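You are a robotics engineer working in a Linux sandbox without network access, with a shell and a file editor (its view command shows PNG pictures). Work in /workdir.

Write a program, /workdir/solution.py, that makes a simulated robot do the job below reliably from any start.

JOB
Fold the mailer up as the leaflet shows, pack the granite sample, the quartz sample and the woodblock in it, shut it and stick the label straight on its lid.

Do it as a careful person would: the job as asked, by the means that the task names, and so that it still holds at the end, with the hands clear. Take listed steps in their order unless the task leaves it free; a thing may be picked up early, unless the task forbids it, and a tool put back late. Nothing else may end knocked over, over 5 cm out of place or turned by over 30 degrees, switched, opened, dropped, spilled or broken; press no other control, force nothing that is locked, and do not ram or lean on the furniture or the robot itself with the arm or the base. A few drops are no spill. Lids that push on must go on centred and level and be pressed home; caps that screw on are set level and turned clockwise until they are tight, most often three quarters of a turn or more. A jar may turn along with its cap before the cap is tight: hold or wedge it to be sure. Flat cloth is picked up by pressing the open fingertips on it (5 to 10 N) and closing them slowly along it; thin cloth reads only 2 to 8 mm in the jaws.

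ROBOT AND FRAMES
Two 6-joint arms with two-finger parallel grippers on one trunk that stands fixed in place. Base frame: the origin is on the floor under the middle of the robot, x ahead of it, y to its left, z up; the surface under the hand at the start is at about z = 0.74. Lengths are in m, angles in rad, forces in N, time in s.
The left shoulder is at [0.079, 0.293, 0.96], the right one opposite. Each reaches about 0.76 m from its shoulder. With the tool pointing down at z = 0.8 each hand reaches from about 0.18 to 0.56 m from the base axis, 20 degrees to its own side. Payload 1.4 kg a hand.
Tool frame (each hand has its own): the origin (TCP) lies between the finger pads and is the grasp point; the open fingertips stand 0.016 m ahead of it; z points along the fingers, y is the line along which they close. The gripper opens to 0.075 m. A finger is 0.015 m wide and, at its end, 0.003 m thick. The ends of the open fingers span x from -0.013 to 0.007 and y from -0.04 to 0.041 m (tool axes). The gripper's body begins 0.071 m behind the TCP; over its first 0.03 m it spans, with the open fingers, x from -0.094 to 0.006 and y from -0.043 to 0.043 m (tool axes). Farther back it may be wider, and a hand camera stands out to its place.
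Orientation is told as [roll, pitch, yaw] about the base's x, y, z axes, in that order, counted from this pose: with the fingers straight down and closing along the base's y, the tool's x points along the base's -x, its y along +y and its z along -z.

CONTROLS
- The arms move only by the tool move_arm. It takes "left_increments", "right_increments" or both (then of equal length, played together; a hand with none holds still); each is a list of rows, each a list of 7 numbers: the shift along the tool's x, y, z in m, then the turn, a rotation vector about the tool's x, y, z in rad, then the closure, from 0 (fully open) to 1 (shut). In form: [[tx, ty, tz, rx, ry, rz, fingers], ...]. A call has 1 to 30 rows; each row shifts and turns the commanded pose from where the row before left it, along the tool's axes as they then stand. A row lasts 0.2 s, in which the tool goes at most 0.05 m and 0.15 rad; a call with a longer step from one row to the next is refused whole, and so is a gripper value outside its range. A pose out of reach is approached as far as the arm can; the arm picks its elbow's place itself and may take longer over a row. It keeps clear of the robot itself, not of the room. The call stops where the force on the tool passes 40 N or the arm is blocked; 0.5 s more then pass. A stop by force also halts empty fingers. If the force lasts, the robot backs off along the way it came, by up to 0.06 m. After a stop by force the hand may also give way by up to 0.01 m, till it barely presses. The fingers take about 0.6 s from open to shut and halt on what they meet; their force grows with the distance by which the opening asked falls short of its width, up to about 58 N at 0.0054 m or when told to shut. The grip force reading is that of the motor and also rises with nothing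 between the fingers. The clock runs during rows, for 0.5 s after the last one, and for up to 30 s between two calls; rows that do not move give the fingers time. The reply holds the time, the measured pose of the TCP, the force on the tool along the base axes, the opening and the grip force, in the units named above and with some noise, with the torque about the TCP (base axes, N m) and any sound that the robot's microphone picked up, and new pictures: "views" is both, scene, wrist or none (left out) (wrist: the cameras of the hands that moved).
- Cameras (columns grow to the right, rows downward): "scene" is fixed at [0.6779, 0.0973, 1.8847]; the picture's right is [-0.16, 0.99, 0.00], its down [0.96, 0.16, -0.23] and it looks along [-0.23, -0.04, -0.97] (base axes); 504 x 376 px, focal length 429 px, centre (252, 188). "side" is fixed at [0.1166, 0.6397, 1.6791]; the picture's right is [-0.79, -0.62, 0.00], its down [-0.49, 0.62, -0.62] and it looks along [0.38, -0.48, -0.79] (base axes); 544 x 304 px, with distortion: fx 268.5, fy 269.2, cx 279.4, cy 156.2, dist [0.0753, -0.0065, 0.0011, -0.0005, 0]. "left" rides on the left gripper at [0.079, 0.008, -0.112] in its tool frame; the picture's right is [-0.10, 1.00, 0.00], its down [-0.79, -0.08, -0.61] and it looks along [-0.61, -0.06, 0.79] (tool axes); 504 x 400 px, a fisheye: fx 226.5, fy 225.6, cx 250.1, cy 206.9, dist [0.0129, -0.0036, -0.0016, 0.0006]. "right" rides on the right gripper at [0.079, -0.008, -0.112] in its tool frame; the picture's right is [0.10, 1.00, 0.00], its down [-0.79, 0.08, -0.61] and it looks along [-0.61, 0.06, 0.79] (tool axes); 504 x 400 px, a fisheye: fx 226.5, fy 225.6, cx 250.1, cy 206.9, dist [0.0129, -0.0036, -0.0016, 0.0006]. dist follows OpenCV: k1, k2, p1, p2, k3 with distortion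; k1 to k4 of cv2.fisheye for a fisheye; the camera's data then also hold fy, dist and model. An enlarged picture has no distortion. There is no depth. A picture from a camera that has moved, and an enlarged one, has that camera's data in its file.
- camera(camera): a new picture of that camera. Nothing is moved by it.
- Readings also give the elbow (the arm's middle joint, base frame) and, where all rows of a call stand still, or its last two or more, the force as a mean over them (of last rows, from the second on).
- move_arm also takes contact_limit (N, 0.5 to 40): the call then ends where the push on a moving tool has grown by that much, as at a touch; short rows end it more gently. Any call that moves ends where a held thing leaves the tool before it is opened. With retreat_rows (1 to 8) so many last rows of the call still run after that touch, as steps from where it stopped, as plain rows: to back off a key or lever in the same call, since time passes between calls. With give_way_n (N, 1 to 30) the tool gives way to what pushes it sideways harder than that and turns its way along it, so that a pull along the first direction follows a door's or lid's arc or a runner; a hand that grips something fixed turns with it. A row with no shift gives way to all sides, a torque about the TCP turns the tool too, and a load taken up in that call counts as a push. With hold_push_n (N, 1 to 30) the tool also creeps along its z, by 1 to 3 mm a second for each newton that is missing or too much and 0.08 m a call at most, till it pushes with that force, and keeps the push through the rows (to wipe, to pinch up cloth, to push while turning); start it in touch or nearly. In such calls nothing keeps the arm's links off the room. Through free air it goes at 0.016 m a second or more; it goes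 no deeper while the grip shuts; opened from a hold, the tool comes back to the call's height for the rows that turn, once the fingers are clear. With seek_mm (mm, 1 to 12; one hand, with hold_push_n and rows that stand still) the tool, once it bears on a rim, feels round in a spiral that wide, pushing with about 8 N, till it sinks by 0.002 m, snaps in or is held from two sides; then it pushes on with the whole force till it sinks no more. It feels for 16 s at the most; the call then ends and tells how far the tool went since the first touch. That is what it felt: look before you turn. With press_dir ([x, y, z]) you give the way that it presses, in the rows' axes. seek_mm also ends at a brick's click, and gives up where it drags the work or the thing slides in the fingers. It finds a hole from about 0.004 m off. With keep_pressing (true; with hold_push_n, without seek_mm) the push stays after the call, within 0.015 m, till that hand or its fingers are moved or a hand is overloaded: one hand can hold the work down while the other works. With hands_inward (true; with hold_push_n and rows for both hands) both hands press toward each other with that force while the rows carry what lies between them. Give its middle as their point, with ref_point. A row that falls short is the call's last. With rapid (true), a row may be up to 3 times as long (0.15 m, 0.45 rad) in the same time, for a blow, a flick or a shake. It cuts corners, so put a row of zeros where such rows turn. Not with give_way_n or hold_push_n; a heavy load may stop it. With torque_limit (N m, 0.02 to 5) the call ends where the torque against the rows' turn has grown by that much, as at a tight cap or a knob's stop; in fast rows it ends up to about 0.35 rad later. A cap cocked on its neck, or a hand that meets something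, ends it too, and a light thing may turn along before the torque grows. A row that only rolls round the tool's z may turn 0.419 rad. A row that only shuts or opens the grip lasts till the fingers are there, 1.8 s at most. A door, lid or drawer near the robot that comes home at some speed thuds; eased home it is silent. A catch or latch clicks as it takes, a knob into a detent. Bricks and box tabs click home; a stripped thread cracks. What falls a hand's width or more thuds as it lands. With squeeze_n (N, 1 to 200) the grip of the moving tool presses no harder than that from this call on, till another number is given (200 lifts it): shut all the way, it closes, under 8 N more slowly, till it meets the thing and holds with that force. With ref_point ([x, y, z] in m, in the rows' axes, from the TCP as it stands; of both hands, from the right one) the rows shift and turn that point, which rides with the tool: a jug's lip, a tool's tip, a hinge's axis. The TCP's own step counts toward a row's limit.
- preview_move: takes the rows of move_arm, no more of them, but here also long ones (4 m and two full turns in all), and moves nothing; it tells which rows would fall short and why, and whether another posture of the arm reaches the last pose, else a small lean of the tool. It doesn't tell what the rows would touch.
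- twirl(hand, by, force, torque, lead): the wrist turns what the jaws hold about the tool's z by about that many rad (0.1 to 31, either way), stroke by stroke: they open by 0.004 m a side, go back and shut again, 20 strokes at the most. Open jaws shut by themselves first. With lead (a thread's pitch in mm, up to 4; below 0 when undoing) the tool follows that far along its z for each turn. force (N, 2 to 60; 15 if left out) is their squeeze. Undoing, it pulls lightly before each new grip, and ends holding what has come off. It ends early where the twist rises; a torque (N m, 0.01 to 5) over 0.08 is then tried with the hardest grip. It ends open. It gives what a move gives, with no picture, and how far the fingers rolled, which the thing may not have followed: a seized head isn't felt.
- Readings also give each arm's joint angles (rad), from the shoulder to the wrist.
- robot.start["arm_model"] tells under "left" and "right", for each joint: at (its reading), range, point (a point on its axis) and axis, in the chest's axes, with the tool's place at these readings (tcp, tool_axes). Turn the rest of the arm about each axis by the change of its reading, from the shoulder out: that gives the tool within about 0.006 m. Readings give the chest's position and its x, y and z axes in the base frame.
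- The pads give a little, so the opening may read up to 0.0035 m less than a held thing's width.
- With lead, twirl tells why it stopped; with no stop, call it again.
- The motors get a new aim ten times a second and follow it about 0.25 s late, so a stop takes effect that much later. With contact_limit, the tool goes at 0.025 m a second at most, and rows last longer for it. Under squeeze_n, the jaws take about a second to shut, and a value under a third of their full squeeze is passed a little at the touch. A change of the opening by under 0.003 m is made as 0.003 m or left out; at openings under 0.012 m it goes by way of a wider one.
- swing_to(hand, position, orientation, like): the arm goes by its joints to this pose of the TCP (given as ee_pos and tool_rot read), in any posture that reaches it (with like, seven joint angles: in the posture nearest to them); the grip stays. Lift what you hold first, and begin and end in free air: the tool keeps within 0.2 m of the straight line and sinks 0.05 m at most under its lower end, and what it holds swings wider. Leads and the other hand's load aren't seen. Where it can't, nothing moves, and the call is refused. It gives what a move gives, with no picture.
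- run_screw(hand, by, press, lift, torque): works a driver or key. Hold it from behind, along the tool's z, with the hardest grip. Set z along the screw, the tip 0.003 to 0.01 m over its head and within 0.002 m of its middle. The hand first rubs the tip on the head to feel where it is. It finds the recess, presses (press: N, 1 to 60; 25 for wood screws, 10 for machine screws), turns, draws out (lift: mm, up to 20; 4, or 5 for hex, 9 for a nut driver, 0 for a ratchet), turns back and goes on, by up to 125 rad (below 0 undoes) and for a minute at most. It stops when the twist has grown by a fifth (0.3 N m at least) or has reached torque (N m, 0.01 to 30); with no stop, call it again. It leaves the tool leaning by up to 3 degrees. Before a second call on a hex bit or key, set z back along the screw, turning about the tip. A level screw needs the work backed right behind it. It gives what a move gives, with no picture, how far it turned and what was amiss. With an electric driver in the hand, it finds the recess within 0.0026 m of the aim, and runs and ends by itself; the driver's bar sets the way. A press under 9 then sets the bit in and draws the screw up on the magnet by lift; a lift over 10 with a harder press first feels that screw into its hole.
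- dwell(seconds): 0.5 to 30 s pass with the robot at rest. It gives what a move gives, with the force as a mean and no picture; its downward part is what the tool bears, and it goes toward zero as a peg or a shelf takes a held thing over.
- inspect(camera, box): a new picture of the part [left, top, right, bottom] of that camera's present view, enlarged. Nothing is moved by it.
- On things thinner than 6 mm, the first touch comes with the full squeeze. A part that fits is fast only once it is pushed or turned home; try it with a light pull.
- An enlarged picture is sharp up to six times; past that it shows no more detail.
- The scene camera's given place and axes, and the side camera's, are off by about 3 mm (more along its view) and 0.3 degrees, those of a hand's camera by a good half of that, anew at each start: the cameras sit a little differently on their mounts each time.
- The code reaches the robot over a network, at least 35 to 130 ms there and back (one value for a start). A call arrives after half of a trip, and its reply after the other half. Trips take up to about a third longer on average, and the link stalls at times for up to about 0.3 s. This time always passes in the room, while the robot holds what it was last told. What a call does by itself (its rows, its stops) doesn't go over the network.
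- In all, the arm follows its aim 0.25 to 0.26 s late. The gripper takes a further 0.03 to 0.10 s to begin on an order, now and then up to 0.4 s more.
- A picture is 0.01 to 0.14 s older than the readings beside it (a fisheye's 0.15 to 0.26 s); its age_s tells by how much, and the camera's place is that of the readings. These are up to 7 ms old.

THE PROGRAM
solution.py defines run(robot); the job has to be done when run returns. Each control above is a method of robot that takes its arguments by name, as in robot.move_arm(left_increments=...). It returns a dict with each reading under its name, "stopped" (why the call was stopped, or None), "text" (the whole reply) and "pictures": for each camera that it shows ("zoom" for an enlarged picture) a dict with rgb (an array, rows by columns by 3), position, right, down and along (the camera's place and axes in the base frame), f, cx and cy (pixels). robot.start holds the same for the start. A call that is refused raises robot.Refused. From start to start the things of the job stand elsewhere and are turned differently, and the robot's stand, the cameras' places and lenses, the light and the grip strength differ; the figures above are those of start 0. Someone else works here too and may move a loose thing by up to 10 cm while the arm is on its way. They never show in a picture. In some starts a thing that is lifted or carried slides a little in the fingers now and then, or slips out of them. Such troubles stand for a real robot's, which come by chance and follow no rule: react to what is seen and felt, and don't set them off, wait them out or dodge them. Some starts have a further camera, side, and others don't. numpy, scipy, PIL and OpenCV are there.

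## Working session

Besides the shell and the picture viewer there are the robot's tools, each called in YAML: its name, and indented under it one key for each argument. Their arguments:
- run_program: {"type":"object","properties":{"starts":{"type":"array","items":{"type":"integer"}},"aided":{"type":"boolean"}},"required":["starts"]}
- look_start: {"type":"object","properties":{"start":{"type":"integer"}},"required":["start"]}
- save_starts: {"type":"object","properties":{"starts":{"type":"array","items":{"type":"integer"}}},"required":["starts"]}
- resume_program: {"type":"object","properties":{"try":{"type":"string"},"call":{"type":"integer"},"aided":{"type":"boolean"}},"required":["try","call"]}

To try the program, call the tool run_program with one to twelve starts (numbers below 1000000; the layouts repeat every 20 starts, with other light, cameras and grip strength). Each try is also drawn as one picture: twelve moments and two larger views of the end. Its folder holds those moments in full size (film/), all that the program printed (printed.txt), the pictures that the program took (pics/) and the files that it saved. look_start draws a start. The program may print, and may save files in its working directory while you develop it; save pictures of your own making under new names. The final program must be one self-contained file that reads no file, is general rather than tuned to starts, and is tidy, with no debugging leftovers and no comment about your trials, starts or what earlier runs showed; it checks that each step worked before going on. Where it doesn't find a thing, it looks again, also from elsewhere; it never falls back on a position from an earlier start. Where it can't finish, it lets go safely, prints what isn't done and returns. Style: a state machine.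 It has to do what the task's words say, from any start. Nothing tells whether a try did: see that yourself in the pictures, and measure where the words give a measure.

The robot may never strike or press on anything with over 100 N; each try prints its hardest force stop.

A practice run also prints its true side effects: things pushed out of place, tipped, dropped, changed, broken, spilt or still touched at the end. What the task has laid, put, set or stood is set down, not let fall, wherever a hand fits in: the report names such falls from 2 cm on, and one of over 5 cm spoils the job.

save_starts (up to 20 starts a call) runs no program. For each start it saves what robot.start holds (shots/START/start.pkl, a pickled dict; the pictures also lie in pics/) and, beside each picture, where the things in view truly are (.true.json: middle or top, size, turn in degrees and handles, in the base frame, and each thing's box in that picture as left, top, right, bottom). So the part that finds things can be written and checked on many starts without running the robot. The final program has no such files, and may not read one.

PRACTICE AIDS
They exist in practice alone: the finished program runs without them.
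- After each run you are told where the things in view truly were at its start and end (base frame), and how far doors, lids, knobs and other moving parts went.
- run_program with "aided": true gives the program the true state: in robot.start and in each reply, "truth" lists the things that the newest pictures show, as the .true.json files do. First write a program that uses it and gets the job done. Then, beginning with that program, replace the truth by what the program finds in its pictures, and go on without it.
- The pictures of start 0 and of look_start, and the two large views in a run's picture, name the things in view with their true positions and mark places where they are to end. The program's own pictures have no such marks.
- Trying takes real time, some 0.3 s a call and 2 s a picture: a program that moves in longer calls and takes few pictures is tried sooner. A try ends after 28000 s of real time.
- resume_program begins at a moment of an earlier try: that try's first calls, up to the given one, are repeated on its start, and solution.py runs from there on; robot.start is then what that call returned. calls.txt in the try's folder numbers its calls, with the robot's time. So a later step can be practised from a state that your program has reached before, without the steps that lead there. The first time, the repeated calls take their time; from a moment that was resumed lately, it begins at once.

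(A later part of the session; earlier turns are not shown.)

```bash
cd /workdir && cat src/e_rig.py src/g_work.py
```

```text
TIP = 0.016
OPEN = 0.075
STIFFNESS = np.array([88.0, 78.0, 82.0, 10.5, 10.2, 10.5])
FLEX = np.array([0.0026, 0.0007, 0.0013, 0.007, 0.008, 0.0126])
FRICTION = np.radians([0.15, 0.4, 0.45, 0.35, 0.2, 0.15])
NO_PUSH = np.zeros(3)


class Trouble(Exception):
    """A step could not be carried out as planned."""


def cross_matrix(v):
    return np.cross(np.eye(3), v)


def hand_skin():
    """Points on the hand (tool frame, fingers shut), and which finger's opening moves each of them."""
    points = [(x, side * y, h, side) for h, back, thick in ((0, 5, 2), (12, 16, 5), (30, 33, 9), (52, 54, 19), (68, 94, 26))
              for x in np.linspace(-back, 7, 2 + back // 18) for y in (0, thick) for side in (-1, 1)]
    points += [(x, y, h, 0) for x in np.linspace(-96, 7, 6) for y in np.linspace(-43, 43, 5) for h in (80, 105)]
    points += [(30 * c - 44, 30 * s, h, 0) for c, s in map(cos_sin, range(0, 360, 45)) for h in (125, 145, 165)]
    points += [(x, y, h, 0) for x in (20, 45, 72, 104) for y in (-19, 19) for h in (122, 154)]
    points = np.array(points, float)
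    return np.c_[points[:, :2] * MM, TIP - points[:, 2] * MM], points[:, 3]


SKIN, SKIN_FINGER = hand_skin()
TRUNK = Box((0, 0, 0), (0.28, 0.8, 0.07), 0.83)


class Arm:
    """One arm: how it truly stands for its readings, and what to command for a wanted pose and push.

    An aim is a dict: `at`, the place of the fingertips (of one of them with `pad` = +-1); `tool`, the tool's axes;
    `gap`, the opening; `push`, the force that the tips are to exert."""

    def __init__(self, hand, reading):
        self.hand = hand
        self.home = solve_arm(hand, np.array([0.38, 0.3 * SIDE[hand], 0.85]), DOWN)
        self.set_errors(np.zeros(15))
        self.reading, self.aim = reading, {"pad": 0, "push": NO_PUSH, "gap": reading[hand + "_width"]}
        self.let_be()
        (p, R), camera = self.commanded, Picture(reading["pictures"][hand])
        self.camera = R.T @ (camera.position - p), camera.axes @ R

    def set_errors(self, errors):
        """The joints' offsets, the camera's shift and turn on its mount, and the tool's shift at the home pose."""
        self.offsets, self.mount = errors[:6], errors[6:12]
        self.shift = errors[12:] + chain(self.hand, self.home)[2] - chain(self.hand, self.home + self.offsets)[2]

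    def let_be(self):
        """Takes the present pose as the commanded one, as the robot does after a stop."""
        self.commanded = self.read_pose
        self.aim = {**self.aim, "at": self.tip, "tool": self.pose[1], "push": NO_PUSH}
        self.drag = np.zeros(6)

    @property
    def read_pose(self):
        return np.array(self.reading[self.hand + "_ee_pos"]), from_rpy(self.reading[self.hand + "_tool_rot"])

    @property
    def angles(self):
        """The joint readings; the tool's pose tells them more steadily, except near a straight elbow."""
        read, q = np.delete(np.array(self.reading[self.hand + "_joint angles"]), 2), solve_arm(self.hand, *self.read_pose)
        return q if np.abs(q - read).max() < 0.03 else read

    @property
    def width(self):
        return self.reading[self.hand + "_width"]

    @property
    def push(self):
        return -np.array(self.reading.get(self.hand + "_mean force", self.reading[self.hand + "_wrist_force"]))

    @property
    def true_angles(self):
        points, axes, p, _ = chain(self.hand, self.angles)
        load = self.push if np.any(self.aim["push"]) else NO_PUSH
        return self.angles + self.offsets - FLEX * (np.cross(axes, p - points) @ load)

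    @property
    def pose(self):
        _, _, p, R = chain(self.hand, self.true_angles)
        return p + self.shift, R

    @property
    def tip(self):
        p, R = self.pose
        return p + R @ self.tip_offset(self.aim)

    @staticmethod
    def tip_offset(aim):
        return np.array([0, aim["pad"] * aim["gap"] / 2, TIP])

    def tcp(self, aim):
        return aim["at"] - aim["tool"] @ self.tip_offset(aim), aim["tool"]

    def joints(self, aim):
        p, R = self.tcp(aim)
        return solve_arm(self.hand, p - self.shift, R)

    def eased(self, aim):
        """The aim with the tool turned about its tips just so far that the joints stay off their stops."""
        def room(R):
            p, _ = self.tcp({**aim, "tool": R})
            return margin(self.hand, p - self.shift, R, self.offsets)

        R = aim["tool"]
        for _ in range(40):
            if room(R) > 0.04:
                break
            R = max((R @ rot(axis, turn) for axis in np.eye(3) for turn in (-0.01, 0.01)), key=room)
        return {**aim, "tool": R}

    def steps(self, way):
        """The aims of a way, one for each row. `pace` (m) and `rows` in a waypoint slow its stretch down."""
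        a, out = self.aim, []
        for point in way:
            b = {key: point.get(key, a[key]) for key in a}
            a = {**a, "pad": b["pad"], "at": self.tcp(a)[0] + a["tool"] @ self.tip_offset({**a, "pad": b["pad"]})}
            b["at"] = point.get("at", a["at"])
            turn = rotvec(a["tool"].T @ b["tool"])
            if np.linalg.norm(turn) > 2:
                turn = max(turn, turn - 2 * math.pi * unit(turn), key=lambda t: margin(
                    self.hand, (self.tcp(a)[0] + self.tcp(b)[0]) / 2, a["tool"] @ from_rotvec(t / 2)))
            first, last = self.joints(a), self.joints(b)
            count = math.ceil(max(point.get("rows", 1), np.linalg.norm(b["at"] - a["at"]) / point.get("pace", 0.03),
                                  np.linalg.norm(turn) / 0.12, np.linalg.norm(b["push"] - a["push"]) / 6,
                                  np.abs(last - first).max() / 0.14,
                                  abs(b["gap"] - a["gap"]) / 0.025) - 1e-9)
            for t in np.arange(1, count + 1) / count:
                out.append({**{key: a[key] + (b[key] - a[key]) * t for key in ("at", "gap", "push")},
                            "tool": a["tool"] @ from_rotvec(turn * t), "pad": b["pad"]})
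            a = b
        return out

    def leeway(self, aim, boxes=()):
        """How far (m) the arm stays from the boxes and the trunk at this aim; ten degrees to a joint's stop count as 0.01."""
        p, R = self.tcp(aim)
        room = margin(self.hand, p, R) / 17.5
        if room <= 0:
            return room
        joints = chain(self.hand, solve_arm(self.hand, p, R))[0]
        arm = np.r_[np.linspace(joints[2], joints[3], 6), joints[4:]]
        skin = p + (SKIN + np.outer(SKIN_FINGER, EY) * aim["gap"] / 2) @ R.T
        return min(room, *(min(box.distance(skin).min(), box.distance(arm).min() - 0.045) for box in (TRUNK, *boxes)))

    def commands(self, aims):
        """The poses to command for these aims, with the joints' offsets, give and friction allowed for."""
        out, drag = [], self.drag
        last = self.joints(self.aim)
        for aim in map(self.eased, aims):
            q = self.joints(aim)
            if q[2] < 0.1:
                raise Trouble(f"the {self.hand} hand does not reach there")
            points, axes, _, _ = chain(self.hand, q)
            torque = np.cross(axes, aim["at"] - self.shift - points) @ aim["push"]
            drag = np.clip(drag + (q - last) / 0.006, -1, 1)
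            wanted = q - self.offsets + torque * (1 / STIFFNESS + FLEX) + drag * FRICTION
            out.append((chain(self.hand, np.clip(wanted, Q_LOW + 0.03, Q_HIGH - 0.03))[2:], drag, aim))
            last = q
        return out

    def place_view(self, view, q):
        """Puts a hand camera's view where it truly was at these joint readings; returns how the errors move it."""
        points, axes, p, R = chain(self.hand, q + self.offsets)
        place = p + R @ (self.camera[0] + self.mount[:3])
        view.position, view.axes = place + self.shift, self.camera[1] @ from_rotvec(self.mount[3:]).T @ R.T
        home_points, home_axes, home, _ = chain(self.hand, self.home + self.offsets)
        moves = np.cross(axes, place - points) - np.cross(home_axes, home - home_points)
        return np.block([[moves.T, R, np.zeros((3, 3)), np.eye(3)], [axes.T, np.zeros((3, 3)), R, np.zeros((3, 3))]])


class Rig:
    """The robot's two arms and its cameras, all in the true base frame."""

    def __init__(self, robot):
        self.robot = robot
        self.arms = {hand: Arm(hand, robot.start) for hand in SIDE}
        self.scene_error = np.zeros(6)
        self.scene = None
        self.clicks = 0

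    def take(self, reading):
        self.clicks += str(reading.get("heard")).count("click")
        for arm in self.arms.values():
            arm.reading = reading

    def rows_for(self, aims):
        """The robot's rows for the hands' aims: for each hand the numbers, the commanded pose, the drag and the aim."""
        rows, poses = [], {hand: self.arms[hand].commanded for hand in aims}
        for plan in zip(*(self.arms[hand].commands(a) for hand, a in aims.items())):
            plan = dict(zip(aims, plan))
            steps = {hand: (plan[hand][0][0] - p, rotvec(R.T @ plan[hand][0][1])) for hand, (p, R) in poses.items()}
            parts = 1 + int(max(max(np.linalg.norm(s) / 0.049, np.linalg.norm(t) / 0.148) for s, t in steps.values()))
            for _ in range(parts):
                row = {}
                for hand, (shift, turn) in steps.items():
                    (p, R), (_, drag, aim) = poses[hand], plan[hand]
                    poses[hand] = p + shift / parts, R @ from_rotvec(turn / parts)
                    numbers = [*(R.T @ shift / parts), *(turn / parts), np.clip(1 - aim["gap"] / OPEN, 0, 1)]
                    row[hand] = [float(n) for n in numbers], poses[hand], drag, aim
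                rows.append(row)
        return rows

    def move(self, ways, rest=0, carrying=False, **options):
        """Plays the hands' ways together, then `rest` rows that stand still. Returns False if it was stopped.

        Card that passes out of the jaws stops the robot as a lost load does; unless `carrying`, the move goes on."""
        aims = {hand: self.arms[hand].steps(way) for hand, way in ways.items()}
        count = max(map(len, aims.values())) + rest
        rows = self.rows_for({hand: a + a[-1:] * (count - len(a)) for hand, a in aims.items()})
        while rows:
            size = math.ceil(len(rows) / math.ceil(len(rows) / 30))
            chunk, rows = rows[:size], rows[size:]
            try:
                reply = self.robot.move_arm(**{h + "_increments": [r[h][0] for r in chunk] for h in chunk[0]}, **options)
            except self.robot.Refused as refusal:
                raise Trouble(f"a move was refused: {refusal}")
            self.take(reply)
            lost = re.search(r"row (\d+).*left the tool", reply["text"])
            if lost and not carrying:
                rows = chunk[min(int(lost[1]), len(chunk) - 1):] + rows
                for arm in self.arms.values():
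                    arm.commanded = arm.read_pose
                rows = self.rows_for({hand: [row[hand][3] if hand in row else arm.aim for row in rows]
                                      for hand, arm in self.arms.items()})
                continue
            for hand, (_, *state) in chunk[-1].items():
                self.arms[hand].commanded, self.arms[hand].drag, self.arms[hand].aim = state
            if reply["stopped"] or "out of reach" in reply["text"]:
                for hand in SIDE if reply["stopped"] else chunk[0]:
                    self.arms[hand].let_be()
                return False
        return True

    def go(self, ways, rest=0, **options):
        """A move that has to run to its end."""
        if not self.move(ways, rest, **options):
            raise Trouble("a move was stopped on its way")

    def wait(self, seconds):
        self.take(self.robot.dwell(seconds=seconds))

    def snap(self, hand):
        """A picture of a hand's camera, taken with the arm at rest, and the joint readings that place it."""
        arm = self.arms[hand]
        for _ in range(3):
            (p, R), view = arm.read_pose, View(self.robot.camera(camera=hand)["pictures"][hand])
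            if np.linalg.norm(p + R @ arm.camera[0] - view.position) < 0.004:
                break
            self.wait(0.6)
        return view, arm.true_angles - arm.offsets

    def look(self, hand):
        view, q = self.snap(hand)
        self.arms[hand].place_view(view, q)
        return view

    def place_scene(self, view):
        view.position = view.nominal[0] + self.scene_error[:3]
        view.axes = view.nominal[1] @ from_rotvec(self.scene_error[3:]).T
        return view

    def overview(self, around=None, half=0.3):
        """A picture of the scene camera, enlarged around a place if one is given."""
        if around is None or self.scene is None:
            view = self.scene = View(self.robot.camera(camera="scene")["pictures"]["scene"])
        else:
            height, width = self.scene.red.shape
            size = half * self.scene.f[0] / np.linalg.norm(around - self.scene.position) * np.array([width / height, 1])
            middle = self.scene.project(around)
            box = np.clip(np.r_[middle - size, middle + size], 0, [width, height] * 2)
            view = View(self.robot.inspect(camera="scene", box=[int(b) for b in box])["pictures"]["zoom"])
        view.nominal = view.position, view.axes
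        return self.place_scene(view)

    def calibrate(self, shots, scene, blank):
        """Finds the arms' and the cameras' errors from pictures of the flat blank.

        Returns the blank and how many pictures the worse of the two hands has added."""
        arm_spread = np.r_[np.radians([0.7, 0.6, 0.7, 2.8, 2.2, 2.4]), [0.0016] * 3, [0.003] * 3, [0.003] * 3]
        prior = np.diag(1 / np.r_[arm_spread, arm_spread, [0.003] * 3, [0.004] * 3, 0.03, 0.03, 0.1] ** 2)
        noise = np.diag([0.0008] * 3 + [0.003] * 3) ** 2
        x, doubt, used = np.zeros(39), np.linalg.inv(prior), []
        start = np.array([*blank.p[:2], blank.yaw])
        for searches in ([(40, 28, 18, 12, 8, 5, 3), (16, 10, 6, 4, 3)], [(24, 14, 8, 5, 3), (8, 5, 3)], [(6, 4, 3, 3)]):
            knowledge, pull, used = prior.copy(), -prior @ x, []
            for hand, view, q in [("scene", scene, None)] + shots:
                H = np.zeros((6, 39))
                if hand == "scene":
                    self.place_scene(view)
                    H[:, 30:36] = np.eye(6)
                else:
                    first = 15 * list(SIDE).index(hand)
                    H[:, first:first + 15] = self.arms[hand].place_view(view, q)
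                H[:3] -= cross_matrix(blank.p - view.position) @ H[3:]
                H = -H
                H[[0, 1, 5], [36, 37, 38]] = 1
                spread = H @ doubt @ H.T + noise
                seen, told, agreeing = max((fit_mailer(view, blank, 4 * spread, reaches=r) for r in searches),
                                           key=lambda fit: fit[2])
                miss = np.r_[seen.p - blank.p, rotvec(seen.R @ blank.R.T)]
                blur = np.linalg.inv(told + np.eye(6))
                if agreeing >= 130:
                    weight = np.linalg.inv(blur + noise) / (1 + miss @ np.linalg.solve(blur + spread, miss) / 20)
                    knowledge += H.T @ weight @ H
                    pull += H.T @ weight @ miss
                    used.append(hand)
            doubt = np.linalg.inv(knowledge)
            x = x + doubt @ pull
            for arm, errors in zip(self.arms.values(), (x[:15], x[15:30])):
                arm.set_errors(errors)
            self.scene_error = x[30:36]
            blank = Mailer.lying(*(start + x[36:]))
        for arm in self.arms.values():
            arm.aim = {**arm.aim, "at": arm.tip, "tool": arm.pose[1]}
        return blank, min(used.count(hand) for hand in SIDE)


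BERTHS = (-52, 0, 52)
OTHER = {"left": "right", "right": "left"}
SHOULDER = {hand: np.array([0.06, 0.3 * s, 0.96]) for hand, s in SIDE.items()}


def easy_tool(hand, at, least=0.0):
    """The tool as it reaches a place most easily: turned away from the shoulder, tilted more the farther it is."""
    x, y, _ = at - SHOULDER[hand]
    return tool(math.degrees(math.atan2(y, x)), max(least, np.interp(math.hypot(x, y), (0.38, 0.62), (0, 40))))


class Flap:
    """A panel that turns about its crease, from `out` toward `up`; all in the mailer's frame (mm, degrees, N)."""

    def __init__(self, crease, out, length, up=(0, 0, 1)):
        self.crease, self.out, self.up = np.array(crease, float), np.array(out, float), np.array(up, float)
        self.length = length

    def along(self, angle):
        c, s = cos_sin(angle)
        return self.out * c + self.up * s

    def at(self, angle, radius, behind=0.0):
        return self.crease + self.along(angle) * radius - self.along(angle + 90) * behind

    def push(self, angle, inward, onward):
        return self.along(angle + 90) * onward - self.along(angle) * inward


def hand_up(pose):
    """The way from the fingertips to the wrist in the mailer's frame."""
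    return -(rot(EZ, math.pi / 2) @ tool(*pose))[:, 2]


def blend(x, marks, values):
    return np.array([np.interp(x, marks, column) for column in zip(*values)])


def sweep(first, last, step):
    return np.linspace(first, last, math.ceil(abs(last - first) / step) + 1)


def land(u, v, z=CARD, push=4.0, over=110.0, **aim):
    """The way down onto a level surface, ending with a push on it."""
    return [dict(at=(u, v, over), push=(0, 0, 0), **aim), dict(at=(u, v, z + 14)), dict(at=(u, v, z - 1), pace=4),
            dict(push=(0, 0, -push))]


class Bench:
    """Moves and looks in the mailer's own frame.

    Ways are written for the right hand as the one that acts and the left as its helper, in mm, degrees and N,
    with the tool as (heading, tilt, lean) and a heading of 0 toward the lid. For the left hand they are mirrored."""

    def __init__(self, robot):
        self.rig = Rig(robot)
        self.arms = self.rig.arms
        self.mailer = None
        self.hand = "right"
        self.blocks, self.berths = [], list(BERTHS)

    def to_base(self, point):
        flip, out = np.array([-SIDE[self.hand], 1, 1]), dict(point)
        if "at" in point:
            out["at"] = self.mailer.at(*flip * point["at"])
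        if "push" in point:
            out["push"] = self.mailer.R @ (flip * point["push"])
        if "tool" in point:
            R = point["tool"] if np.ndim(point["tool"]) == 2 else tool(*point["tool"])
            mirror = np.diag([1, flip[0], 1])
            out["tool"] = self.mailer.R @ rot(EZ, math.pi / 2) @ mirror @ R @ mirror
        for key, factor in (("pad", int(flip[0])), ("gap", MM), ("pace", MM)):
            if key in point:
                out[key] = point[key] * factor
        return out

    def ways(self, act, helper):
        return {hand: [self.to_base(p) for p in way]
                for hand, way in ((self.hand, act), (OTHER[self.hand], helper)) if way}

    def work(self, act=(), helper=(), rest=0, **options):
        self.rig.go(self.ways(act, helper), rest, **options)

    def place_of(self, hand):
        """Where a hand's fingertips are, as the ways name places."""
        return (self.arms[hand].tip - self.mailer.p) @ self.mailer.R / MM * (-SIDE[self.hand], 1, 1)

    def aim_of(self, hand):
        return (self.arms[hand].aim["at"] - self.mailer.p) @ self.mailer.R / MM * (-SIDE[self.hand], 1, 1)

    def lift_off(self, hand, height=110.0):
        """The way straight up from wherever the hand is."""
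        u, v, z = self.aim_of(hand)
        return [dict(push=(0, 0, 0)), dict(at=(u, v, max(z, height)))]

    def press_on(self, hand, spot, push, pose):
        """Sets a hand's shut fingertips down on a narrow spot; what it misses from just above is made up for."""
        role, spot = "act" if hand == self.hand else "helper", np.array(spot, float)
        over = dict(at=(*spot[:2], max(self.aim_of(hand)[2], spot[2] + 15)), tool=pose, gap=0, pad=0, push=(0, 0, 0))
        self.work(**{role: [over, dict(at=spot + (0, 0, 10), pace=15)]}, rest=2)
        spot -= (self.place_of(hand) - self.aim_of(hand)) * (1, 1, 0)
        self.work(**{role: [dict(at=spot - (0, 0, 1), pace=4), dict(push=(0, 0, -push), rows=3)]}, rest=2)

    def park(self, *hands):
        """Takes hands up and back to their own sides, out of the scene camera's way."""
        ways = {}
        for hand in hands:
            at = self.arms[hand].aim["at"]
            ways[hand] = [dict(push=NO_PUSH), dict(at=np.r_[at[:2], max(at[2], 0.88)], pace=0.04),
                          dict(at=np.array([0.21, 0.46 * SIDE[hand], 0.93]), tool=tool(40 * SIDE[hand]), pad=0, pace=0.04)]
        self.rig.go(ways)

    def observe(self, hand=None, expect=None, spread=8.0):
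        """Finds the mailer anew in a picture, and the angles of the panels that `expect` has guesses for."""
        view = self.rig.look(hand) if hand else self.rig.overview(self.mailer.at(0, 47, 0))
        expect = expect or {}
        doubt = np.diag([0.008, 0.008, 0.001, 0.003, 0.003, 0.04]) ** 2
        seen, _, agreeing = fit_mailer(view, self.mailer.folded(expect), doubt, dict.fromkeys(expect, spread))
        if agreeing >= 40:
            self.mailer = Mailer(seen.p, rot(EZ, seen.yaw), seen.angles)
        return agreeing
```

```bash
cd /workdir && cat src/g_x_arrange.py
```

```text
STRAIGHT = -math.pi / 2
RIM = RIM_PLACE[::7] * MM


def room_taken(marks, widths):
    """Points (m) all over the room that the hands take low beside the mailer, which is so wide (mm) at these v."""
    return np.array([(u, v) for v in sweep(marks[0], marks[-1], 10)
                     for u in np.linspace(-1, 1, 17) * np.interp(v, marks, widths)]) * MM


ROOM_TO_BEND = room_taken((-140, -50, -40, 75, 80, 160), (215, 205, 283, 307, 212, 219))
ROOM_TO_FOLD = room_taken((-140, -50, -40, 20, 30, 140), (145, 145, 235, 235, 150, 150))
ROOM_TO_PRY = room_taken((-30, 30), (262, 262))


def laid_out(points, mailer):
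    return mailer.p[:2] + points @ mailer.R[:2, :2].T


def hub_of(mailer):
    """The pose of the flat blank's middle."""
    return np.r_[mailer.at(0, 47, 0)[:2], mailer.yaw]


def around_hub(hub, angles=None):
    return Mailer.lying(*(hub[:2] - rot(EZ, hub[2])[:2, 1] * 47 * MM), hub[2], angles)


class Arranging(Bench):
    """The states that find everything and bring the blank to where it can be folded. Each returns the next one's name."""

    def survey(self):
        self.mailer = search_blank(self.look_over()[0])
        if self.mailer is None:
            raise Trouble("the blank is not to be seen")
        return "calibrate"

    def calibrate(self):
        scene, shots = self.look_over(self.mailer.at(0, 47, 0), 0.33)[1], []
        for hand, s in SIDE.items():
            x, y, _ = self.mailer.at(0, 47, 0) - SHOULDER[hand]
            bearing = np.clip(-s * math.degrees(math.atan2(y, x)), 0, 42)
            for swing, heading, tilt, lean, far, z in (
                    (-10, -40, 10, 0, 0.32, 0.84), (0, -15, 30, -20, 0.46, 0.81), (5, 15, 10, 18, 0.38, 0.80),
                    (-10, 60, 30, 0, 0.41, 0.81), (16, 60, 8, -15, 0.35, 0.80), (0, 10, 20, 0, 0.33, 0.84)):
                out = np.array(cos_sin(-s * (bearing + swing))) * min(far, math.hypot(x, y) + 0.04)
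                pose = tool(-s * (bearing + swing + heading), tilt, -s * lean)
                self.rig.go({hand: [dict(at=np.r_[SHOULDER[hand][:2] + out, z], tool=pose, gap=0.0)]}, rest=2)
                shots.append((hand, *self.rig.snap(hand)))
            self.park(hand)
        self.mailer, used = self.rig.calibrate(shots, scene, self.mailer)
        if used < 3:
            raise Trouble("the hand cameras do not find the blank")
        self.edge = near_edge(self.rig.place_scene(self.rig.scene))
        return "plan"

    def look_over(self, around=None, half=0.3):
        """The scene with both arms swung aside, and an enlarged part of it if a place is given."""
        self.park(*SIDE)
        self.rig.go({hand: [dict(at=np.array([0.12, 0.52 * s, 0.93]), tool=tool(72 * s))] for hand, s in SIDE.items()}, rest=1)
        views = [self.rig.overview()] + ([] if around is None else [self.rig.overview(around, half)])
        self.park(*SIDE)
        return views

    def take_stock(self):
        """Finds the feeder, the samples that are still outside, and the free part of the table."""
        view = self.look_over()[0]
        label = search_label(view)
        if label is None:
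            raise Trouble("the label is not to be seen")
        self.label = fit_label(view, label)[0]
        self.feeder = feeder_boxes(self.label)
        evidence = strangeness(view, self.mailer, self.feeder)
        self.blocks = search_blocks(view, evidence, self.edge, len(self.berths))
        if len(self.blocks) < len(self.berths):
            raise Trouble("a sample is not to be seen")
        taken = bulky(table_map(view, evidence, LOW, HIGH, CELL))
        taken[:round((self.edge + 0.05 - LOW[0]) / CELL)] = False
        taken[:round((0.1 - LOW[0]) / CELL)] = True
        self.taken = taken
        self.ground = Ground(taken, [box.corners for box in self.feeder])

    def best_place(self, points, xs, ys, turns=(0,)):
        """The mailer's pose nearest to the handiest one at which these points stay clear of everything fixed."""
        def cost(x, y, turn):
            room = self.ground.room(laid_out(points, Mailer.lying(x, y, STRAIGHT + turn))).min()
            return 30 * max(0.02 - room, 0) + abs(y - 0.05) + 2 * abs(x - xs[0]) + 0.5 * abs(turn)

        x, y, turn = min(itertools.product(xs, ys, turns), key=lambda pose: cost(*pose))
        return Mailer.lying(x, y, STRAIGHT + turn)

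    def route(self, goal):
        """The poses, one for each stroke, by which the blank gets to the goal clear of everything fixed."""
        start, end, options = hub_of(self.mailer), hub_of(goal), []
        for turn in wrap(end[2] - start[2]) + np.array([0, -2, 2]) * math.pi:
            if abs(turn) < 4.2:
                last = np.r_[end[:2], start[2] + turn]
                options += [[start, last]] + [
                    [start, *(np.array([x, y, start[2] + share * turn]) for share in shares), last]
                    for x in np.arange(self.edge + 0.14, 0.51, 0.02) for y in np.arange(-0.1, 0.26, 0.02)
                    for shares in ((0,), (0.5,), (1,), (0, 1))]

        def strokes(legs):
            return np.concatenate([legs[:1]] + [np.linspace(a, b, 1 + math.ceil(max(
                abs(b[2] - a[2]) / 0.7, np.linalg.norm(b[:2] - a[:2]) / 0.15, 0.1)))[1:] for a, b in zip(legs, legs[1:])])

        def cost(hubs):
            fine = np.linspace(hubs[:-1], hubs[1:], 6)[1:].reshape(-1, 3)
            spots = (fine[:, 0] + 1j * fine[:, 1])[:, None] + np.exp(1j * fine[:, 2:]) * ((RIM - (0, 47 * MM)) @ (1, 1j))
            room = self.ground.room(np.stack([spots.real, spots.imag], -1)).min(1)
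            overhang = np.maximum(self.edge - 0.05 - spots.real.min(1), 0)
            return (10 * np.maximum(0.02 - room, 0) + overhang).sum() + 0.1 * len(hubs) + np.abs(np.diff(hubs[:, :2], axis=0)).sum()

        return [around_hub(hub) for hub in min(map(strokes, options), key=cost)[1:]]

    def plan(self):
        """Chooses where the front wall, the ears and sides, and all the rest are folded, and the way there."""
        self.take_stock()
        lanes = np.arange(0, 0.095, 0.01)
        self.last_place = self.best_place(np.r_[RIM, ROOM_TO_FOLD], [0.395], lanes)
        self.middle_place = self.best_place(np.r_[RIM, ROOM_TO_BEND], [0.395, 0.382, 0.37], np.arange(0, 0.165, 0.01), (0, -0.07, -0.14))
        if self.middle_place.p[1] <= lanes[-1] and abs(self.middle_place.yaw - STRAIGHT) < 0.01 and self.middle_place.p[0] > 0.38:
            self.last_place = self.middle_place
        edge_x = self.edge + 0.122 - np.clip(self.edge - 0.175, 0.016, 0.026)
        self.strokes = self.route(self.best_place(RIM, [edge_x], lanes))
        passed = [self.mailer, *self.strokes, self.middle_place, self.last_place]
        outlines = [laid_out(RIM, around_hub(hub_of(a) + t * np.r_[hub_of(b)[:2] - hub_of(a)[:2], wrap(b.yaw - a.yaw)]))
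                    for a, b in zip(passed, passed[1:]) for t in np.linspace(0, 1, 7)]
        self.zone = Ground(np.zeros_like(self.taken), outlines + [laid_out(ROOM_TO_PRY, self.middle_place)])
        return "clear"

    def clear(self):
        """Slides one sample out of the blank's and the hands' way."""
        in_way = [b for b in self.blocks if self.zone.room(Box(b, BLOCK).corners).min() < 0.006]
        if not in_way:
            return "to_edge"
        merit, block, goal = max((self.better_place(block, self.zone) for block in in_way), key=lambda option: option[0])
        if goal is None:
            raise Trouble("there is no room for a sample")
        self.drag(block, goal)
        self.take_stock()
        return "clear"

    def in_the_way(self, block, tray=None):
        """The table and all that stands on it, but for this block."""
        boxes = [Box((0.6, 0, 0), (0.9, 2, 0.1), TABLE - 0.115), *self.feeder] + [Box(b, BLOCK) for b in self.others(block)]
        if tray:
            boxes += [Box((*tray.p[:2], tray.yaw), (0.21, 0.124, 0.068)),
                      Box((*tray.at(0, 59, 0)[:2], tray.yaw), (0.296, 0.024, 0.176), TABLE + 0.062)]
        return boxes

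    def others(self, block):
        return [b for b in self.blocks if np.linalg.norm(b[:2] - block[:2]) > 0.03]

    @staticmethod
    def hand_for(block):
        return "left" if block[1] > 0.05 else "right"

    def grasp_for(self, block, boxes):
        """The best way to take a block by its long sides: its merit, the heading and the tilt."""
        arm, options = self.arms[self.hand_for(block)], []
        for heading in math.degrees(block[2]) + np.array([0, 180]):
            for tilt in (30, 37):
                aims = [dict(at=np.r_[block[:2], TABLE + z], tool=tool(heading, tilt), pad=0, gap=0.07) for z in (0.007, 0.05, 0.1)]
                options.append((min(0.02, *(arm.leeway(aim, boxes) for aim in aims)) - tilt * 1e-4, heading, tilt))
        return max(options)

    def better_place(self, block, zone=None):
        """Where a block can be slid to so that it is out of the zone and easy to take: merit, the block, the place."""
        panels = [p + RIM_PLACE[RIM_PANEL == n] @ R[:, :2].T * MM for n, (R, p) in enumerate(self.mailer.frames().values())]
        ground = Ground(self.taken, [box.corners for box in self.feeder] + [Box(b, BLOCK).corners for b in self.others(block)]
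                        + [points for points in panels if points[:, 2].min() < TABLE + 0.03])
        rim, boxes = Box(block, BLOCK).corners[::2], self.in_the_way(block, self.last_place)
        rim = np.r_[rim, (rim + rim[[1, 3, 0, 2]]) / 2]
        best = (-np.inf, block, None)
        for bearing, far in itertools.product(range(0, 360, 15), np.arange(0.03, 0.25, 0.03)):
            shift = np.array([*cos_sin(bearing), 0]) * far
            room = ground.room(rim + np.outer(np.linspace(0, 1, 9), shift)[:, None]).min(1)
            free = min(room[-1] - 0.012, (rim + shift)[:, 0].min() - self.edge - 0.012, room.min() - min(room[0] - 0.003, 0.008),
                       zone.room(rim + shift).min() - 0.018 if zone else 1)
            if free >= 0 and 0.2 < np.linalg.norm((block + shift - SHOULDER[self.hand_for(block)])[:2]) < 0.56:
                merit = max(self.grasp_for(block + shift, boxes)[0], -0.03) - 0.04 * far + 0.2 * min(room[-1], 0.04)
                best = max(best, (merit, block, block + shift), key=lambda option: option[0])
        return best

    def hover(self, hand, spot, height, pose, gap):
        arm = self.arms[hand]
        self.rig.go({hand: [dict(at=np.r_[arm.aim["at"][:2], max(arm.aim["at"][2], TABLE + 0.11)], push=NO_PUSH),
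                            dict(at=np.r_[spot[:2], TABLE + 0.11], tool=pose, gap=gap, pad=0),
                            dict(at=np.r_[spot[:2], TABLE + height])]}, rest=2)

    def sight_block(self, hand, block):
        """The block as the hand's camera finds it from above."""
        view = self.rig.look(hand)
        seen, clearness = fit_box(view, strangeness(view, self.mailer, self.feeder), block, BLOCK)
        if clearness < 0.5 or np.linalg.norm(seen[:2] - block[:2]) > 0.025:
            raise Trouble("the sample no longer lies where it was")
        return seen

    def drag(self, block, goal):
        """Slides a block with the fingertips pressed on its top."""
        hand, boxes = self.hand_for(block), self.in_the_way(block, self.mailer if self.mailer.angles["back"] > 45 else None)
        spots = [np.r_[p[:2], TABLE + z] for p in np.linspace(block, goal, 4) for z in (0.02, 0.1)]
        x, y, _ = (block + goal) / 2 - SHOULDER[hand]

        def merit(swing, tilt):
            pose = tool(math.degrees(math.atan2(y, x)) + swing, tilt)
            room = min(self.arms[hand].leeway(dict(at=at, tool=pose, pad=0, gap=0), boxes) for at in spots)
            return min(room, 0.02) - 1e-4 * tilt - 3e-5 * abs(swing)

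        swing, tilt = max(itertools.product((0, -30, 30, -60, 60), (8, 18, 27, 35, 42)), key=lambda pose: merit(*pose))
        self.hover(hand, block, 0.05, tool(math.degrees(math.atan2(y, x)) + swing, tilt), 0.0)
        start = self.sight_block(hand, block)
        count = math.ceil(np.linalg.norm(goal[:2] - start[:2]) / 0.01)
        self.slide({hand: np.linspace(*(np.r_[p[:2], TABLE + BLOCK[2] + 0.002] for p in (start, goal)), count + 1)})

    def slide(self, paths):
        """Sets fingertips down at the starts of their paths and draws them along; what they lag is made up for."""
        self.rig.go({hand: [dict(at=path[0] + 0.014 * EZ)] for hand, path in paths.items()}, rest=2)
        ways = {}
        for hand, path in paths.items():
            miss = (self.arms[hand].tip - self.arms[hand].aim["at"]) * (1, 1, 0)
            ways[hand] = [dict(at=path[0] - miss, pace=0.004), dict(push=-5 * EZ, rows=2)]
            for before, at in zip(path, path[1:]):
                step = at - before
                ways[hand].append(dict(at=at, push=2.5 * step / (np.linalg.norm(step) + 0.002) - 5 * EZ))
        self.rig.go(ways, rest=1)
        self.note("slid")
        for _ in range(3):
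            short = {hand: (path[-1] - self.arms[hand].tip) * (1, 1, 0) for hand, path in paths.items()}
            if max(map(np.linalg.norm, short.values())) < 0.004:
                break
            self.rig.go({hand: [dict(at=self.arms[hand].aim["at"] + 1.3 * short[hand], rows=2)] for hand in paths}, rest=1)
            self.note("slid")
        self.rig.go({hand: [dict(at=np.r_[self.arms[hand].tip[:2], path[-1][2]], push=NO_PUSH, rows=2),
                            dict(at=np.r_[self.arms[hand].tip[:2], TABLE + 0.1])] for hand, path in paths.items()}, rest=1)

    def stroke(self, goal):
        """Slides and turns the mailer to a pose close by, with a fingertip of each hand pressed on it."""
        start, turn = hub_of(self.mailer), wrap(goal.yaw - self.mailer.yaw)
        end = np.r_[hub_of(goal)[:2], start[2] + turn]
        count = math.ceil(max(abs(turn) / 0.06, np.linalg.norm(end[:2] - start[:2]) / 0.012, 3))
        poses = [around_hub(hub, self.mailer.angles) for hub in np.linspace(start, end, count + 1)]
        spots = [(70, 25)]
        if self.mailer.angles["right outer"] < 20:
            spots += [(140, 20), (70, 90), (65, 190), (0, 200)]
        if self.mailer.angles["front"] < 5:
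            spots += [(75, -30), (70, -90), (0, -85)]
        paths = [np.array([pose.at(s * u, v, CARD + 1) for pose in poses]) for u, v in spots for s in (-1, 1)]

        def merit(left, right):
            reach = max(np.linalg.norm(path - SHOULDER[hand], axis=1).max() for hand, path in zip(SIDE, (left, right)))
            nearest = min(left[:, 0].min(), right[:, 0].min())
            return min((left - right)[:, 1].min() - 0.14, 0.62 - reach, 2 * (nearest - self.edge - 0.02), nearest - 0.21)

        chosen = dict(zip(SIDE, max(itertools.product(paths, paths), key=lambda pair: merit(*pair))))
        ways = {}
        for hand, path in chosen.items():
            far = np.linalg.norm((path - SHOULDER[hand])[:, :2], axis=1).max()
            at = self.arms[hand].aim["at"]
            ways[hand] = [dict(at=np.r_[at[:2], max(at[2], TABLE + 0.1)]),
                          dict(at=np.r_[path[0][:2], max(at[2], TABLE + 0.1)], gap=0.0, pad=0,
                               tool=tool(-15 * SIDE[hand], np.interp(far, (0.36, 0.6), (5, 38))))]
        self.rig.go(ways)
        self.slide(chosen)
        self.mailer, self.hand = poses[-1], "right"
        self.observe("right")

    def place(self, goal):
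        for _ in range(4):
            if abs(wrap(goal.yaw - self.mailer.yaw)) < 0.05 and np.linalg.norm(goal.p - self.mailer.p) < 0.008:
                return
            self.stroke(goal)
        if abs(wrap(goal.yaw - self.mailer.yaw)) > 0.12 or np.linalg.norm(goal.p - self.mailer.p) > 0.02:
            raise Trouble("the mailer does not slide to its place")

    def to_edge(self):
        for goal in self.strokes[:-1]:
            self.stroke(goal)
        self.place(self.strokes[-1])
        return "front_wall"

    def to_middle(self):
        self.place(self.middle_place)
        return "ears"

    def to_last_place(self):
        self.place(self.last_place)
        return "back_wall"
```

```bash
cd /workdir && cat src/h_fold.py src/i_pack.py
```

```text
class Folding(Arranging):
    """The states that make a tray of the blank."""

    def hold(self, u, v, push, pose):
        """The helper presses the floor down with its shut fingertips."""
        z = CARD + 6 * cos_sin(pose[1])[1]
        self.work(helper=land(u, v, z, push, over=self.aim_of(OTHER[self.hand])[2], tool=pose, gap=0, pad=0))
        self.note("hold")

    def pry(self, flap, inward, onward, top, pose=None, spin=0.0):
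        """Lifts a flat panel's edge by the friction of an open finger's pad, far enough for a crease to keep some.

        With `spin` the hand, held as `pose`, turns along by that share of the panel's angle."""
        reach, outside = flap.length, flap.at(0, flap.length + 11)
        way = [dict(at=(*outside[:2], 14)), dict(at=(*outside[:2], -1), pace=4), dict(push=(0, 0, -4), rows=2),
               dict(at=flap.at(0, reach + 5, 1.5), push=(0, 0, -2), rows=2),
               dict(at=flap.at(0, reach, 1.5), push=flap.push(0, 4, -2), rows=3),
               dict(push=flap.push(0, inward, -2), rows=3)]
        for a in sweep(0, top, 3)[1:]:
            way.append(dict(at=flap.at(a, reach - 6 * spin * (a / top) ** 2) - (0, 0, 1.5),
                            push=flap.push(a, inward, onward * min(1, 0.3 + a / 13))))
            if spin:
                way[-1]["tool"] = rot(EX, -math.radians(spin * a)) @ tool(*pose)
        self.work(way, rest=2)
        self.note("pried")
        self.work([dict(push=(0, 0, 0), rows=2), dict(at=flap.at(top, reach + 14), rows=2)], rest=2)

    def fold_over(self, flap, angle, poses, depth, need, last, press=0.0):
        """Takes a free edge onto the pad of an open finger, `depth` above its tip, and lays the panel over to `last`.

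        The hand goes from the first of its two poses to the second; `need` is the push that the crease takes."""
        reach, under = flap.length, hand_up(poses[0]) * depth
        edge, beside = flap.at(angle, reach), flap.at(0, reach + 9)
        gaps = self.arms[self.hand].aim["gap"] / MM, 26
        way = [dict(at=(*beside[:2], edge[2] + 12)), dict(at=(*beside[:2], edge[2] - under[2]), pace=6),
               dict(at=edge - under, tool=poses[0], push=flap.push(angle, 2, 0), pace=5), dict(rows=2)]
        for a in sweep(angle, 50, 5)[1:]:
            load = need * min(1, (a - angle) / 15)
            way.append(dict(at=flap.at(a, reach) - under, push=flap.push(a, 2 + 0.6 * load, load),
                            tool=blend(a, (30, 90), poses), gap=np.interp(a, (20, 60), gaps)))
        self.work(way)
        self.note("caught")
        way = [dict(at=flap.at(a, reach - 11, 1.5), push=flap.push(a, 0, 1.2 * need), tool=blend(a, (30, 90), poses), gap=26)
               for a in sweep(60, last, 9)]
        self.work(way, rest=2)
        self.note("folded")
        if press:
            self.work([dict(push=flap.push(last, 0, press), rows=3)])
            self.rig.wait(15)
        way = [dict(at=flap.at(a, reach - 11, 1.5), push=(0, 0, 0), gap=np.interp(a, (80, 120), (45, 26)))
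               for a in sweep(last, 70, 16)]
        self.work(way + [dict(at=(*flap.at(70, reach - 11)[:2], reach + 32))], rest=2)

    def front_wall(self):
        """The front wall, which stands out over the table's edge, is taken from below and bent well over."""
        self.hand = "right"
        lean = np.interp(self.mailer.at(40, -122, 0)[0], (0.175, 0.225), (8, 19))
        self.work([dict(at=(40, -105, 70), tool=(92, 2, 0), pad=1, gap=75), dict(at=(40, -110, 22), tool=(92, 2, -lean))],
                  [dict(at=(-3, 30, 60), tool=(-52, 28, -26), gap=0, pad=0)], rest=2)
        self.observe(self.hand)
        self.hold(-3, 30, 19, (-52, 28, -26))
        self.fold_over(Flap((40, -59, 1.5), (0, -1, 0), 63), 0, [(92, 2, -lean), (90, 35, -18)],
                       min(16, 75 * cos_sin(lean)[1] - 3.5), 3.5, 148, 7.5)
        self.observe(self.hand, {"front": 88})
        self.work(helper=self.lift_off("left"))
        if self.mailer.angles["front"] < 70:
            raise Trouble("the front wall does not stand")
        return "to_middle"

    def ears(self):
        for self.hand in ("right", "left"):
            self.work([dict(at=(150, -70, 100), tool=(-30, 25, 10), gap=0, pad=0)],
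                      [dict(at=(-60, 25, 110), tool=(-95, 38, 0), gap=0, pad=0)], rest=2)
            self.observe(self.hand, {"front": self.mailer.angles["front"]})
            self.hold(-60, 25, 18, (-95, 38, 0))
            self.front_ear()
            self.back_ear()
            if self.hand == "left":
                self.nudge_front()
            self.work(self.lift_off(self.hand), self.lift_off(OTHER[self.hand]))
        return "sides"

    def sides(self):
        for self.hand in ("right", "left"):
            self.work([dict(at=(245, 0, 140), tool=(-18, 8, 8), pad=-1, gap=70)],
                      [dict(at=(-50, 8, 140), tool=(-35, 20, -8), gap=0, pad=0)])
            self.hold(-50, 8, 16, (-35, 20, -8))
            self.side()
            self.work(helper=self.lift_off(OTHER[self.hand], 140))
        return "to_last_place"

    def front_ear(self):
        """The shut fingertips swing the ear round, low down so that the soft wall is hardly pushed."""
        name, wall = self.hand + " front ear", Flap((99.8, -59, 1.5), (0, -1, 0), 63)
        angle = self.mailer.angles["front"]
        flap = Flap(wall.at(angle, 17), (1, 0, 0), 55, wall.along(angle + 90))

        def finger(a, behind=3.5):
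            return dict(at=flap.at(a, 42, behind), tool=blend(a, (0, 156), [(-62, 30, 24), (58, 20, 24)]))

        first = finger(0, 16)
        way = [dict(first, at=first["at"] + (0, 0, 70)), first]
        self.work(way + [dict(finger(a), push=flap.push(a, 0, 1.3)) for a in sweep(0, 156, 12)], rest=3)
        self.note("ear folded")
        way = [dict(finger(a), push=(0, 0, 0)) for a in sweep(156, 65, 24)]
        self.work(way + [dict(at=finger(65)["at"] + (10, 0, 75))], rest=2)
        self.observe(self.hand, {name: 82, "front": angle})

    def nudge_front(self):
        """Folding its ears leaves the front wall leaning out; it is held upright for a while."""
        self.work([dict(at=(60, -92, 95), tool=(35, 20, 0), gap=0, pad=0), dict(at=(60, -92, 45)),
                   dict(at=(60, -70, 45), push=(0, 1.2, 0), pace=4)], rest=2)
        self.note("nudged")
        self.rig.wait(10)
        self.work([dict(at=(60, -90, 45), push=(0, 0, 0), pace=4), dict(at=(60, -90, 90)), dict(at=(130, -70, 100))], rest=2)
        self.observe(self.hand, {"front": 86})

    def back_ear(self):
        name, flap = self.hand + " back ear", Flap((99.8, 85, 1.5), (1, 0, 0), 55.2)
        self.work([dict(at=(166, 85, 90), tool=(-15, 17, 8), pad=-1, gap=50), dict(at=(166, 85, 50))], rest=2)
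        self.observe(self.hand)
        for inward in (4, 6):
            self.pry(flap, inward, 0.9, 42)
            self.observe(self.hand, {name: 16})
            if self.mailer.angles[name] > 7:
                break
        else:
            raise Trouble(f"the {name} does not come up")
        angle = self.mailer.angles[name]
        self.fold_over(flap, angle, [(0, 27, 20), (0, 27, 8)], min(15, flap.at(angle, 55)[2] - 3), 0.9, 158)
        self.observe(self.hand, {name: 84})

    def side(self):
        outer, top, pose = self.hand + " outer", self.hand + " top", (-18, 8, 8)
        flap = Flap((103.3, 0, 1.5), (1, 0, 0), 131.2)
        self.work([dict(at=(245, 0, 50))], rest=2)
        self.observe(self.hand)
        for inward in (5, 6):
            self.pry(flap, inward, 0.75, 42, pose, 0.8)
            self.observe(self.hand, {outer: 4, top: 18})
            bend = self.mailer.angles[top] + self.mailer.angles[self.hand + " inner"]
            u, _, z = self.side_point(self.mailer.angles[outer], bend, 68) - flap.crease
            if z > 6:
                break
        else:
            raise Trouble(f"the {self.hand} side does not come up")
        self.fold_over(Flap(flap.crease, flap.out, math.hypot(u, z) - 1), math.degrees(math.atan2(z, u)),
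                       [(0, 24, 25), (0, 24, 14)], min(15, z - 1.5), 0.7, 102 + bend / 2)
        self.observe(self.hand, {outer: 45, top: self.mailer.angles[top]})

    @staticmethod
    def side_point(outer, bend, radius, behind=0.0, v=0.0):
        """A place on a side's inner wall, for the outer wall's angle and the bend at its top."""
        crease = Flap((103.3, v, 1.5), (1, 0, 0), 63).at(outer, 63)
        strip = Flap(crease, (1, 0, 0), 6.9).at(outer + min(bend, 90), 6.9)
        return Flap(strip, (1, 0, 0), 61.3).at(outer + bend, radius - 6.9, behind)

    def back_wall(self):
        self.hand = "right"
        wall = Flap((99.8, 59, 1.5), (0, 1, 0), 63)

        def grip(angle, force=0.0):
            tilt, splay = np.interp(angle, (0, 85), (14, 45)), np.interp(angle, (0, 25, 60, 90), (7, 12, 12, 2))
            lean = splay * cos_sin(angle)[0] / cos_sin(tilt)[0]
            pose = splay * cos_sin(angle)[1] - lean * cos_sin(tilt)[1], tilt, lean
            return dict(at=wall.at(angle, 45, -44) - 5 * hand_up(pose) + (0.75 * splay, 0, 0), tool=pose,
                        push=wall.push(angle + 44, 0, force))

        first = grip(0)
        self.work([dict(first, at=first["at"] + (0, -20, 70), gap=34, pad=0)],
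                  [dict(at=(45, -15, 130), tool=(-10, 24, -26), gap=0, pad=0)], rest=2)
        self.observe(self.hand, {"right back ear": self.mailer.angles["right back ear"]})
        self.hold(45, -15, 20, (-10, 24, -26))
        self.work([dict(first, pace=12)])
        self.work([dict(gap=0, rows=5)], rest=2, squeeze_n=2)
        self.note("gripped")
        force, marks = 6.5, (0, 30, 55, 75, 92, 92, 92)
        for begin, end in zip(marks, marks[1:]):
            way = [grip(a, force) for a in sweep(begin, end, 5)]
            self.work(way, [dict(push=(0, -0.7 * point["push"][1], -20)) for point in way], rest=1)
            self.note("cranked")
            lag = (way[-1]["at"] - self.place_of(self.hand)) @ wall.along(end + 134)
            if end > 90 and lag < 5:
                break
            force = min(force + 0.2 * lag, 12)
        else:
            raise Trouble("the back wall does not stand up")
        self.work([dict(push=(0, 0, -9), rows=4)], [dict(push=(0, 0, -20), rows=4)], rest=2)
        self.note("pressed")
        self.mailer = self.mailer.folded({"back": 90})
        self.work(helper=[dict(push=(0, 0, 0)), dict(at=(25, -28, 70)), dict(at=(-30, -50, 140))])
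        self.note("held", ("right", "left", "side"))
        return "first_side"

    def roll(self):
        """Stands a side up and rolls its inner wall in, until the tabs sit in the floor's slots."""
        outer, top, v = self.hand + " outer", self.hand + " top", -12
        self.work([dict(at=(190, v, 150), tool=(14, 28, 0), pad=1, gap=24)], rest=2)
        self.observe(self.hand, {outer: self.mailer.angles[outer]})
        first, bend = self.mailer.angles[outer], self.mailer.angles[top] + self.mailer.angles[self.hand + " inner"]
        beside = self.side_point(first, bend, 71, 0, v)[0] + 24
        way = [dict(at=(beside, v, 150)), dict(at=(beside, v, self.side_point(first, bend, 46)[2]))]
        way += [dict(at=self.side_point(a, bend, 52, 5, v), push=(-1, 0, 0), gap=np.interp(a, (55, 85), (24, 70)))
                for a in sweep(first, 90, 8)]
        self.work(way, rest=1)
        self.note("stood")

        def finger(b):
            at, (c, s) = self.side_point(90, b, np.interp(b, (85, 135), (49, 58)), 3, v), cos_sin(b)
            return dict(at=at, gap=min(75, np.interp(b, (125, 160), (125, 112)) - at[0]), push=(-1.6 * c, 0, -1.6 * s),
                        tool=(np.interp(b, (120, 160), (14, 0)), 28, np.interp(b, (50, 85, 115, 160), (0, -9, -9, 0))))

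        self.work([finger(b) for b in sweep(bend, 172, 6)] + [dict(at=(98, v, 22), pad=0, gap=22, push=(0, 0, 0), rows=3)], rest=1)
        self.note("rolled")
        clicks = self.rig.clicks
        self.work([dict(at=(99, v, 20), gap=14, push=(0, 0, -3)), dict(rows=2), dict(at=(99, v, 17), gap=8.3, push=(0, 0, -6)),
                   dict(at=(99, v, 14), rows=3), dict(at=(99, v, 11), push=(0, 0, -13), rows=3)], rest=2)
        self.note("pinched")
        u = self.place_of(self.hand)[0]
        self.work([dict(gap=12), dict(rows=2), dict(gap=30, push=(0, 0, 0), rows=2), dict(at=(u, -20, 88))])
        self.press_on(self.hand, (u - 2.5, -14, 70), 15, (12, 32, 0))
        self.note("seated")
        if self.rig.clicks == clicks:
            raise Trouble(f"the {self.hand} side's tabs do not click home")
        self.mailer = self.mailer.folded({outer: 90, top: 85, self.hand + " inner": 95})

    def first_side(self):
        self.hand = "left"
        self.roll()
        self.work([dict(push=(0, 0, -12))], [dict(push=(0, 0, 0), rows=2)])
        self.work(helper=[dict(gap=34, rows=3), dict(at=(-99.8, -30, 150))])
        self.note("released", ("right", "side"))
        return "second_side"

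    def second_side(self):
        self.hand = "right"
        self.roll()
        self.work(self.lift_off("right"), self.lift_off("left"), rest=2)
        return "pack"


class Packing(Folding):
    """The states that put the samples into the tray."""

    def pick(self, hand, block):
        """Takes a block up from the table. Returns the hand's tilt and how high above the table its tips were."""
        arm, boxes = self.arms[hand], self.in_the_way(block, self.mailer)
        self.hover(hand, block, 0.045, tool(*self.grasp_for(block, boxes)[1:]), OPEN)
        block = self.sight_block(hand, block)
        _, heading, tilt = self.grasp_for(block, boxes)
        miss = arm.tip - arm.aim["at"]
        self.rig.go({hand: [dict(at=np.r_[block[:2], TABLE + 0.04] - miss, tool=tool(heading, tilt)),
                            dict(at=np.r_[block[:2], TABLE + 0.008] - miss, pace=0.008), dict(rows=1),
                            dict(gap=0.03, rows=4)]}, rest=2, squeeze_n=200)
        self.note("gripped")
        if not 0.035 < arm.width < 0.044:
            raise Trouble("the sample is not in the jaws")
        return tilt, (arm.tip[2] - TABLE) / MM

    def stow(self, berth, tilt, height):
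        """Sets the held block down on the tray's floor."""
        arm, lean = self.arms[self.hand], -7 * np.sign(berth)
        weight = (0, 0, 1.0)
        self.rig.go({self.hand: [dict(at=np.r_[arm.tip[:2], TABLE + 0.1], pace=0.02, push=EZ)]}, carrying=True)
        self.work([dict(at=(215, -20, 100), tool=(0, tilt, 0), push=weight, pace=22),
                   dict(at=(berth, -8, 100), tool=(0, tilt, lean), pace=22)], rest=2, carrying=True)
        self.observe(self.hand)
        self.work([dict(at=(berth, 2, 45), pace=15)], rest=2, carrying=True)
        spot = np.array([berth, 2, CARD + height]) - (self.place_of(self.hand) - self.aim_of(self.hand)) * (1, 1, 0)
        self.work([dict(at=spot, pace=6), dict(push=(0, 0, -2), rows=2)], rest=1, carrying=True)
        self.note("set down")
        self.work([dict(gap=47, push=(0, 0, 0), rows=2), dict(rows=2), dict(at=(*spot[:2], 30), pace=10), dict(at=(berth, -10, 110)), dict(at=(190, -40, 130))])
        self.note("stowed")

    def pack(self):
        """Packs one sample, the one that is easiest to take."""
        self.take_stock()
        merits = [self.grasp_for(block, self.in_the_way(block, self.mailer))[0] for block in self.blocks]
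        block = self.blocks[np.argmax(merits)]
        self.hand = self.hand_for(block)
        if max(merits) < 0.003:
            _, block, goal = max(map(self.better_place, self.blocks), key=lambda option: option[0])
            if goal is None:
                raise Trouble("there is no room to take a sample")
            self.drag(block, goal)
            return "pack"
        berth = self.berths[0 if self.hand == "left" else -1]
        self.stow(berth * -SIDE[self.hand], *self.pick(self.hand, block))
        self.berths.remove(berth)
        return "pack" if self.berths else "wings"
```

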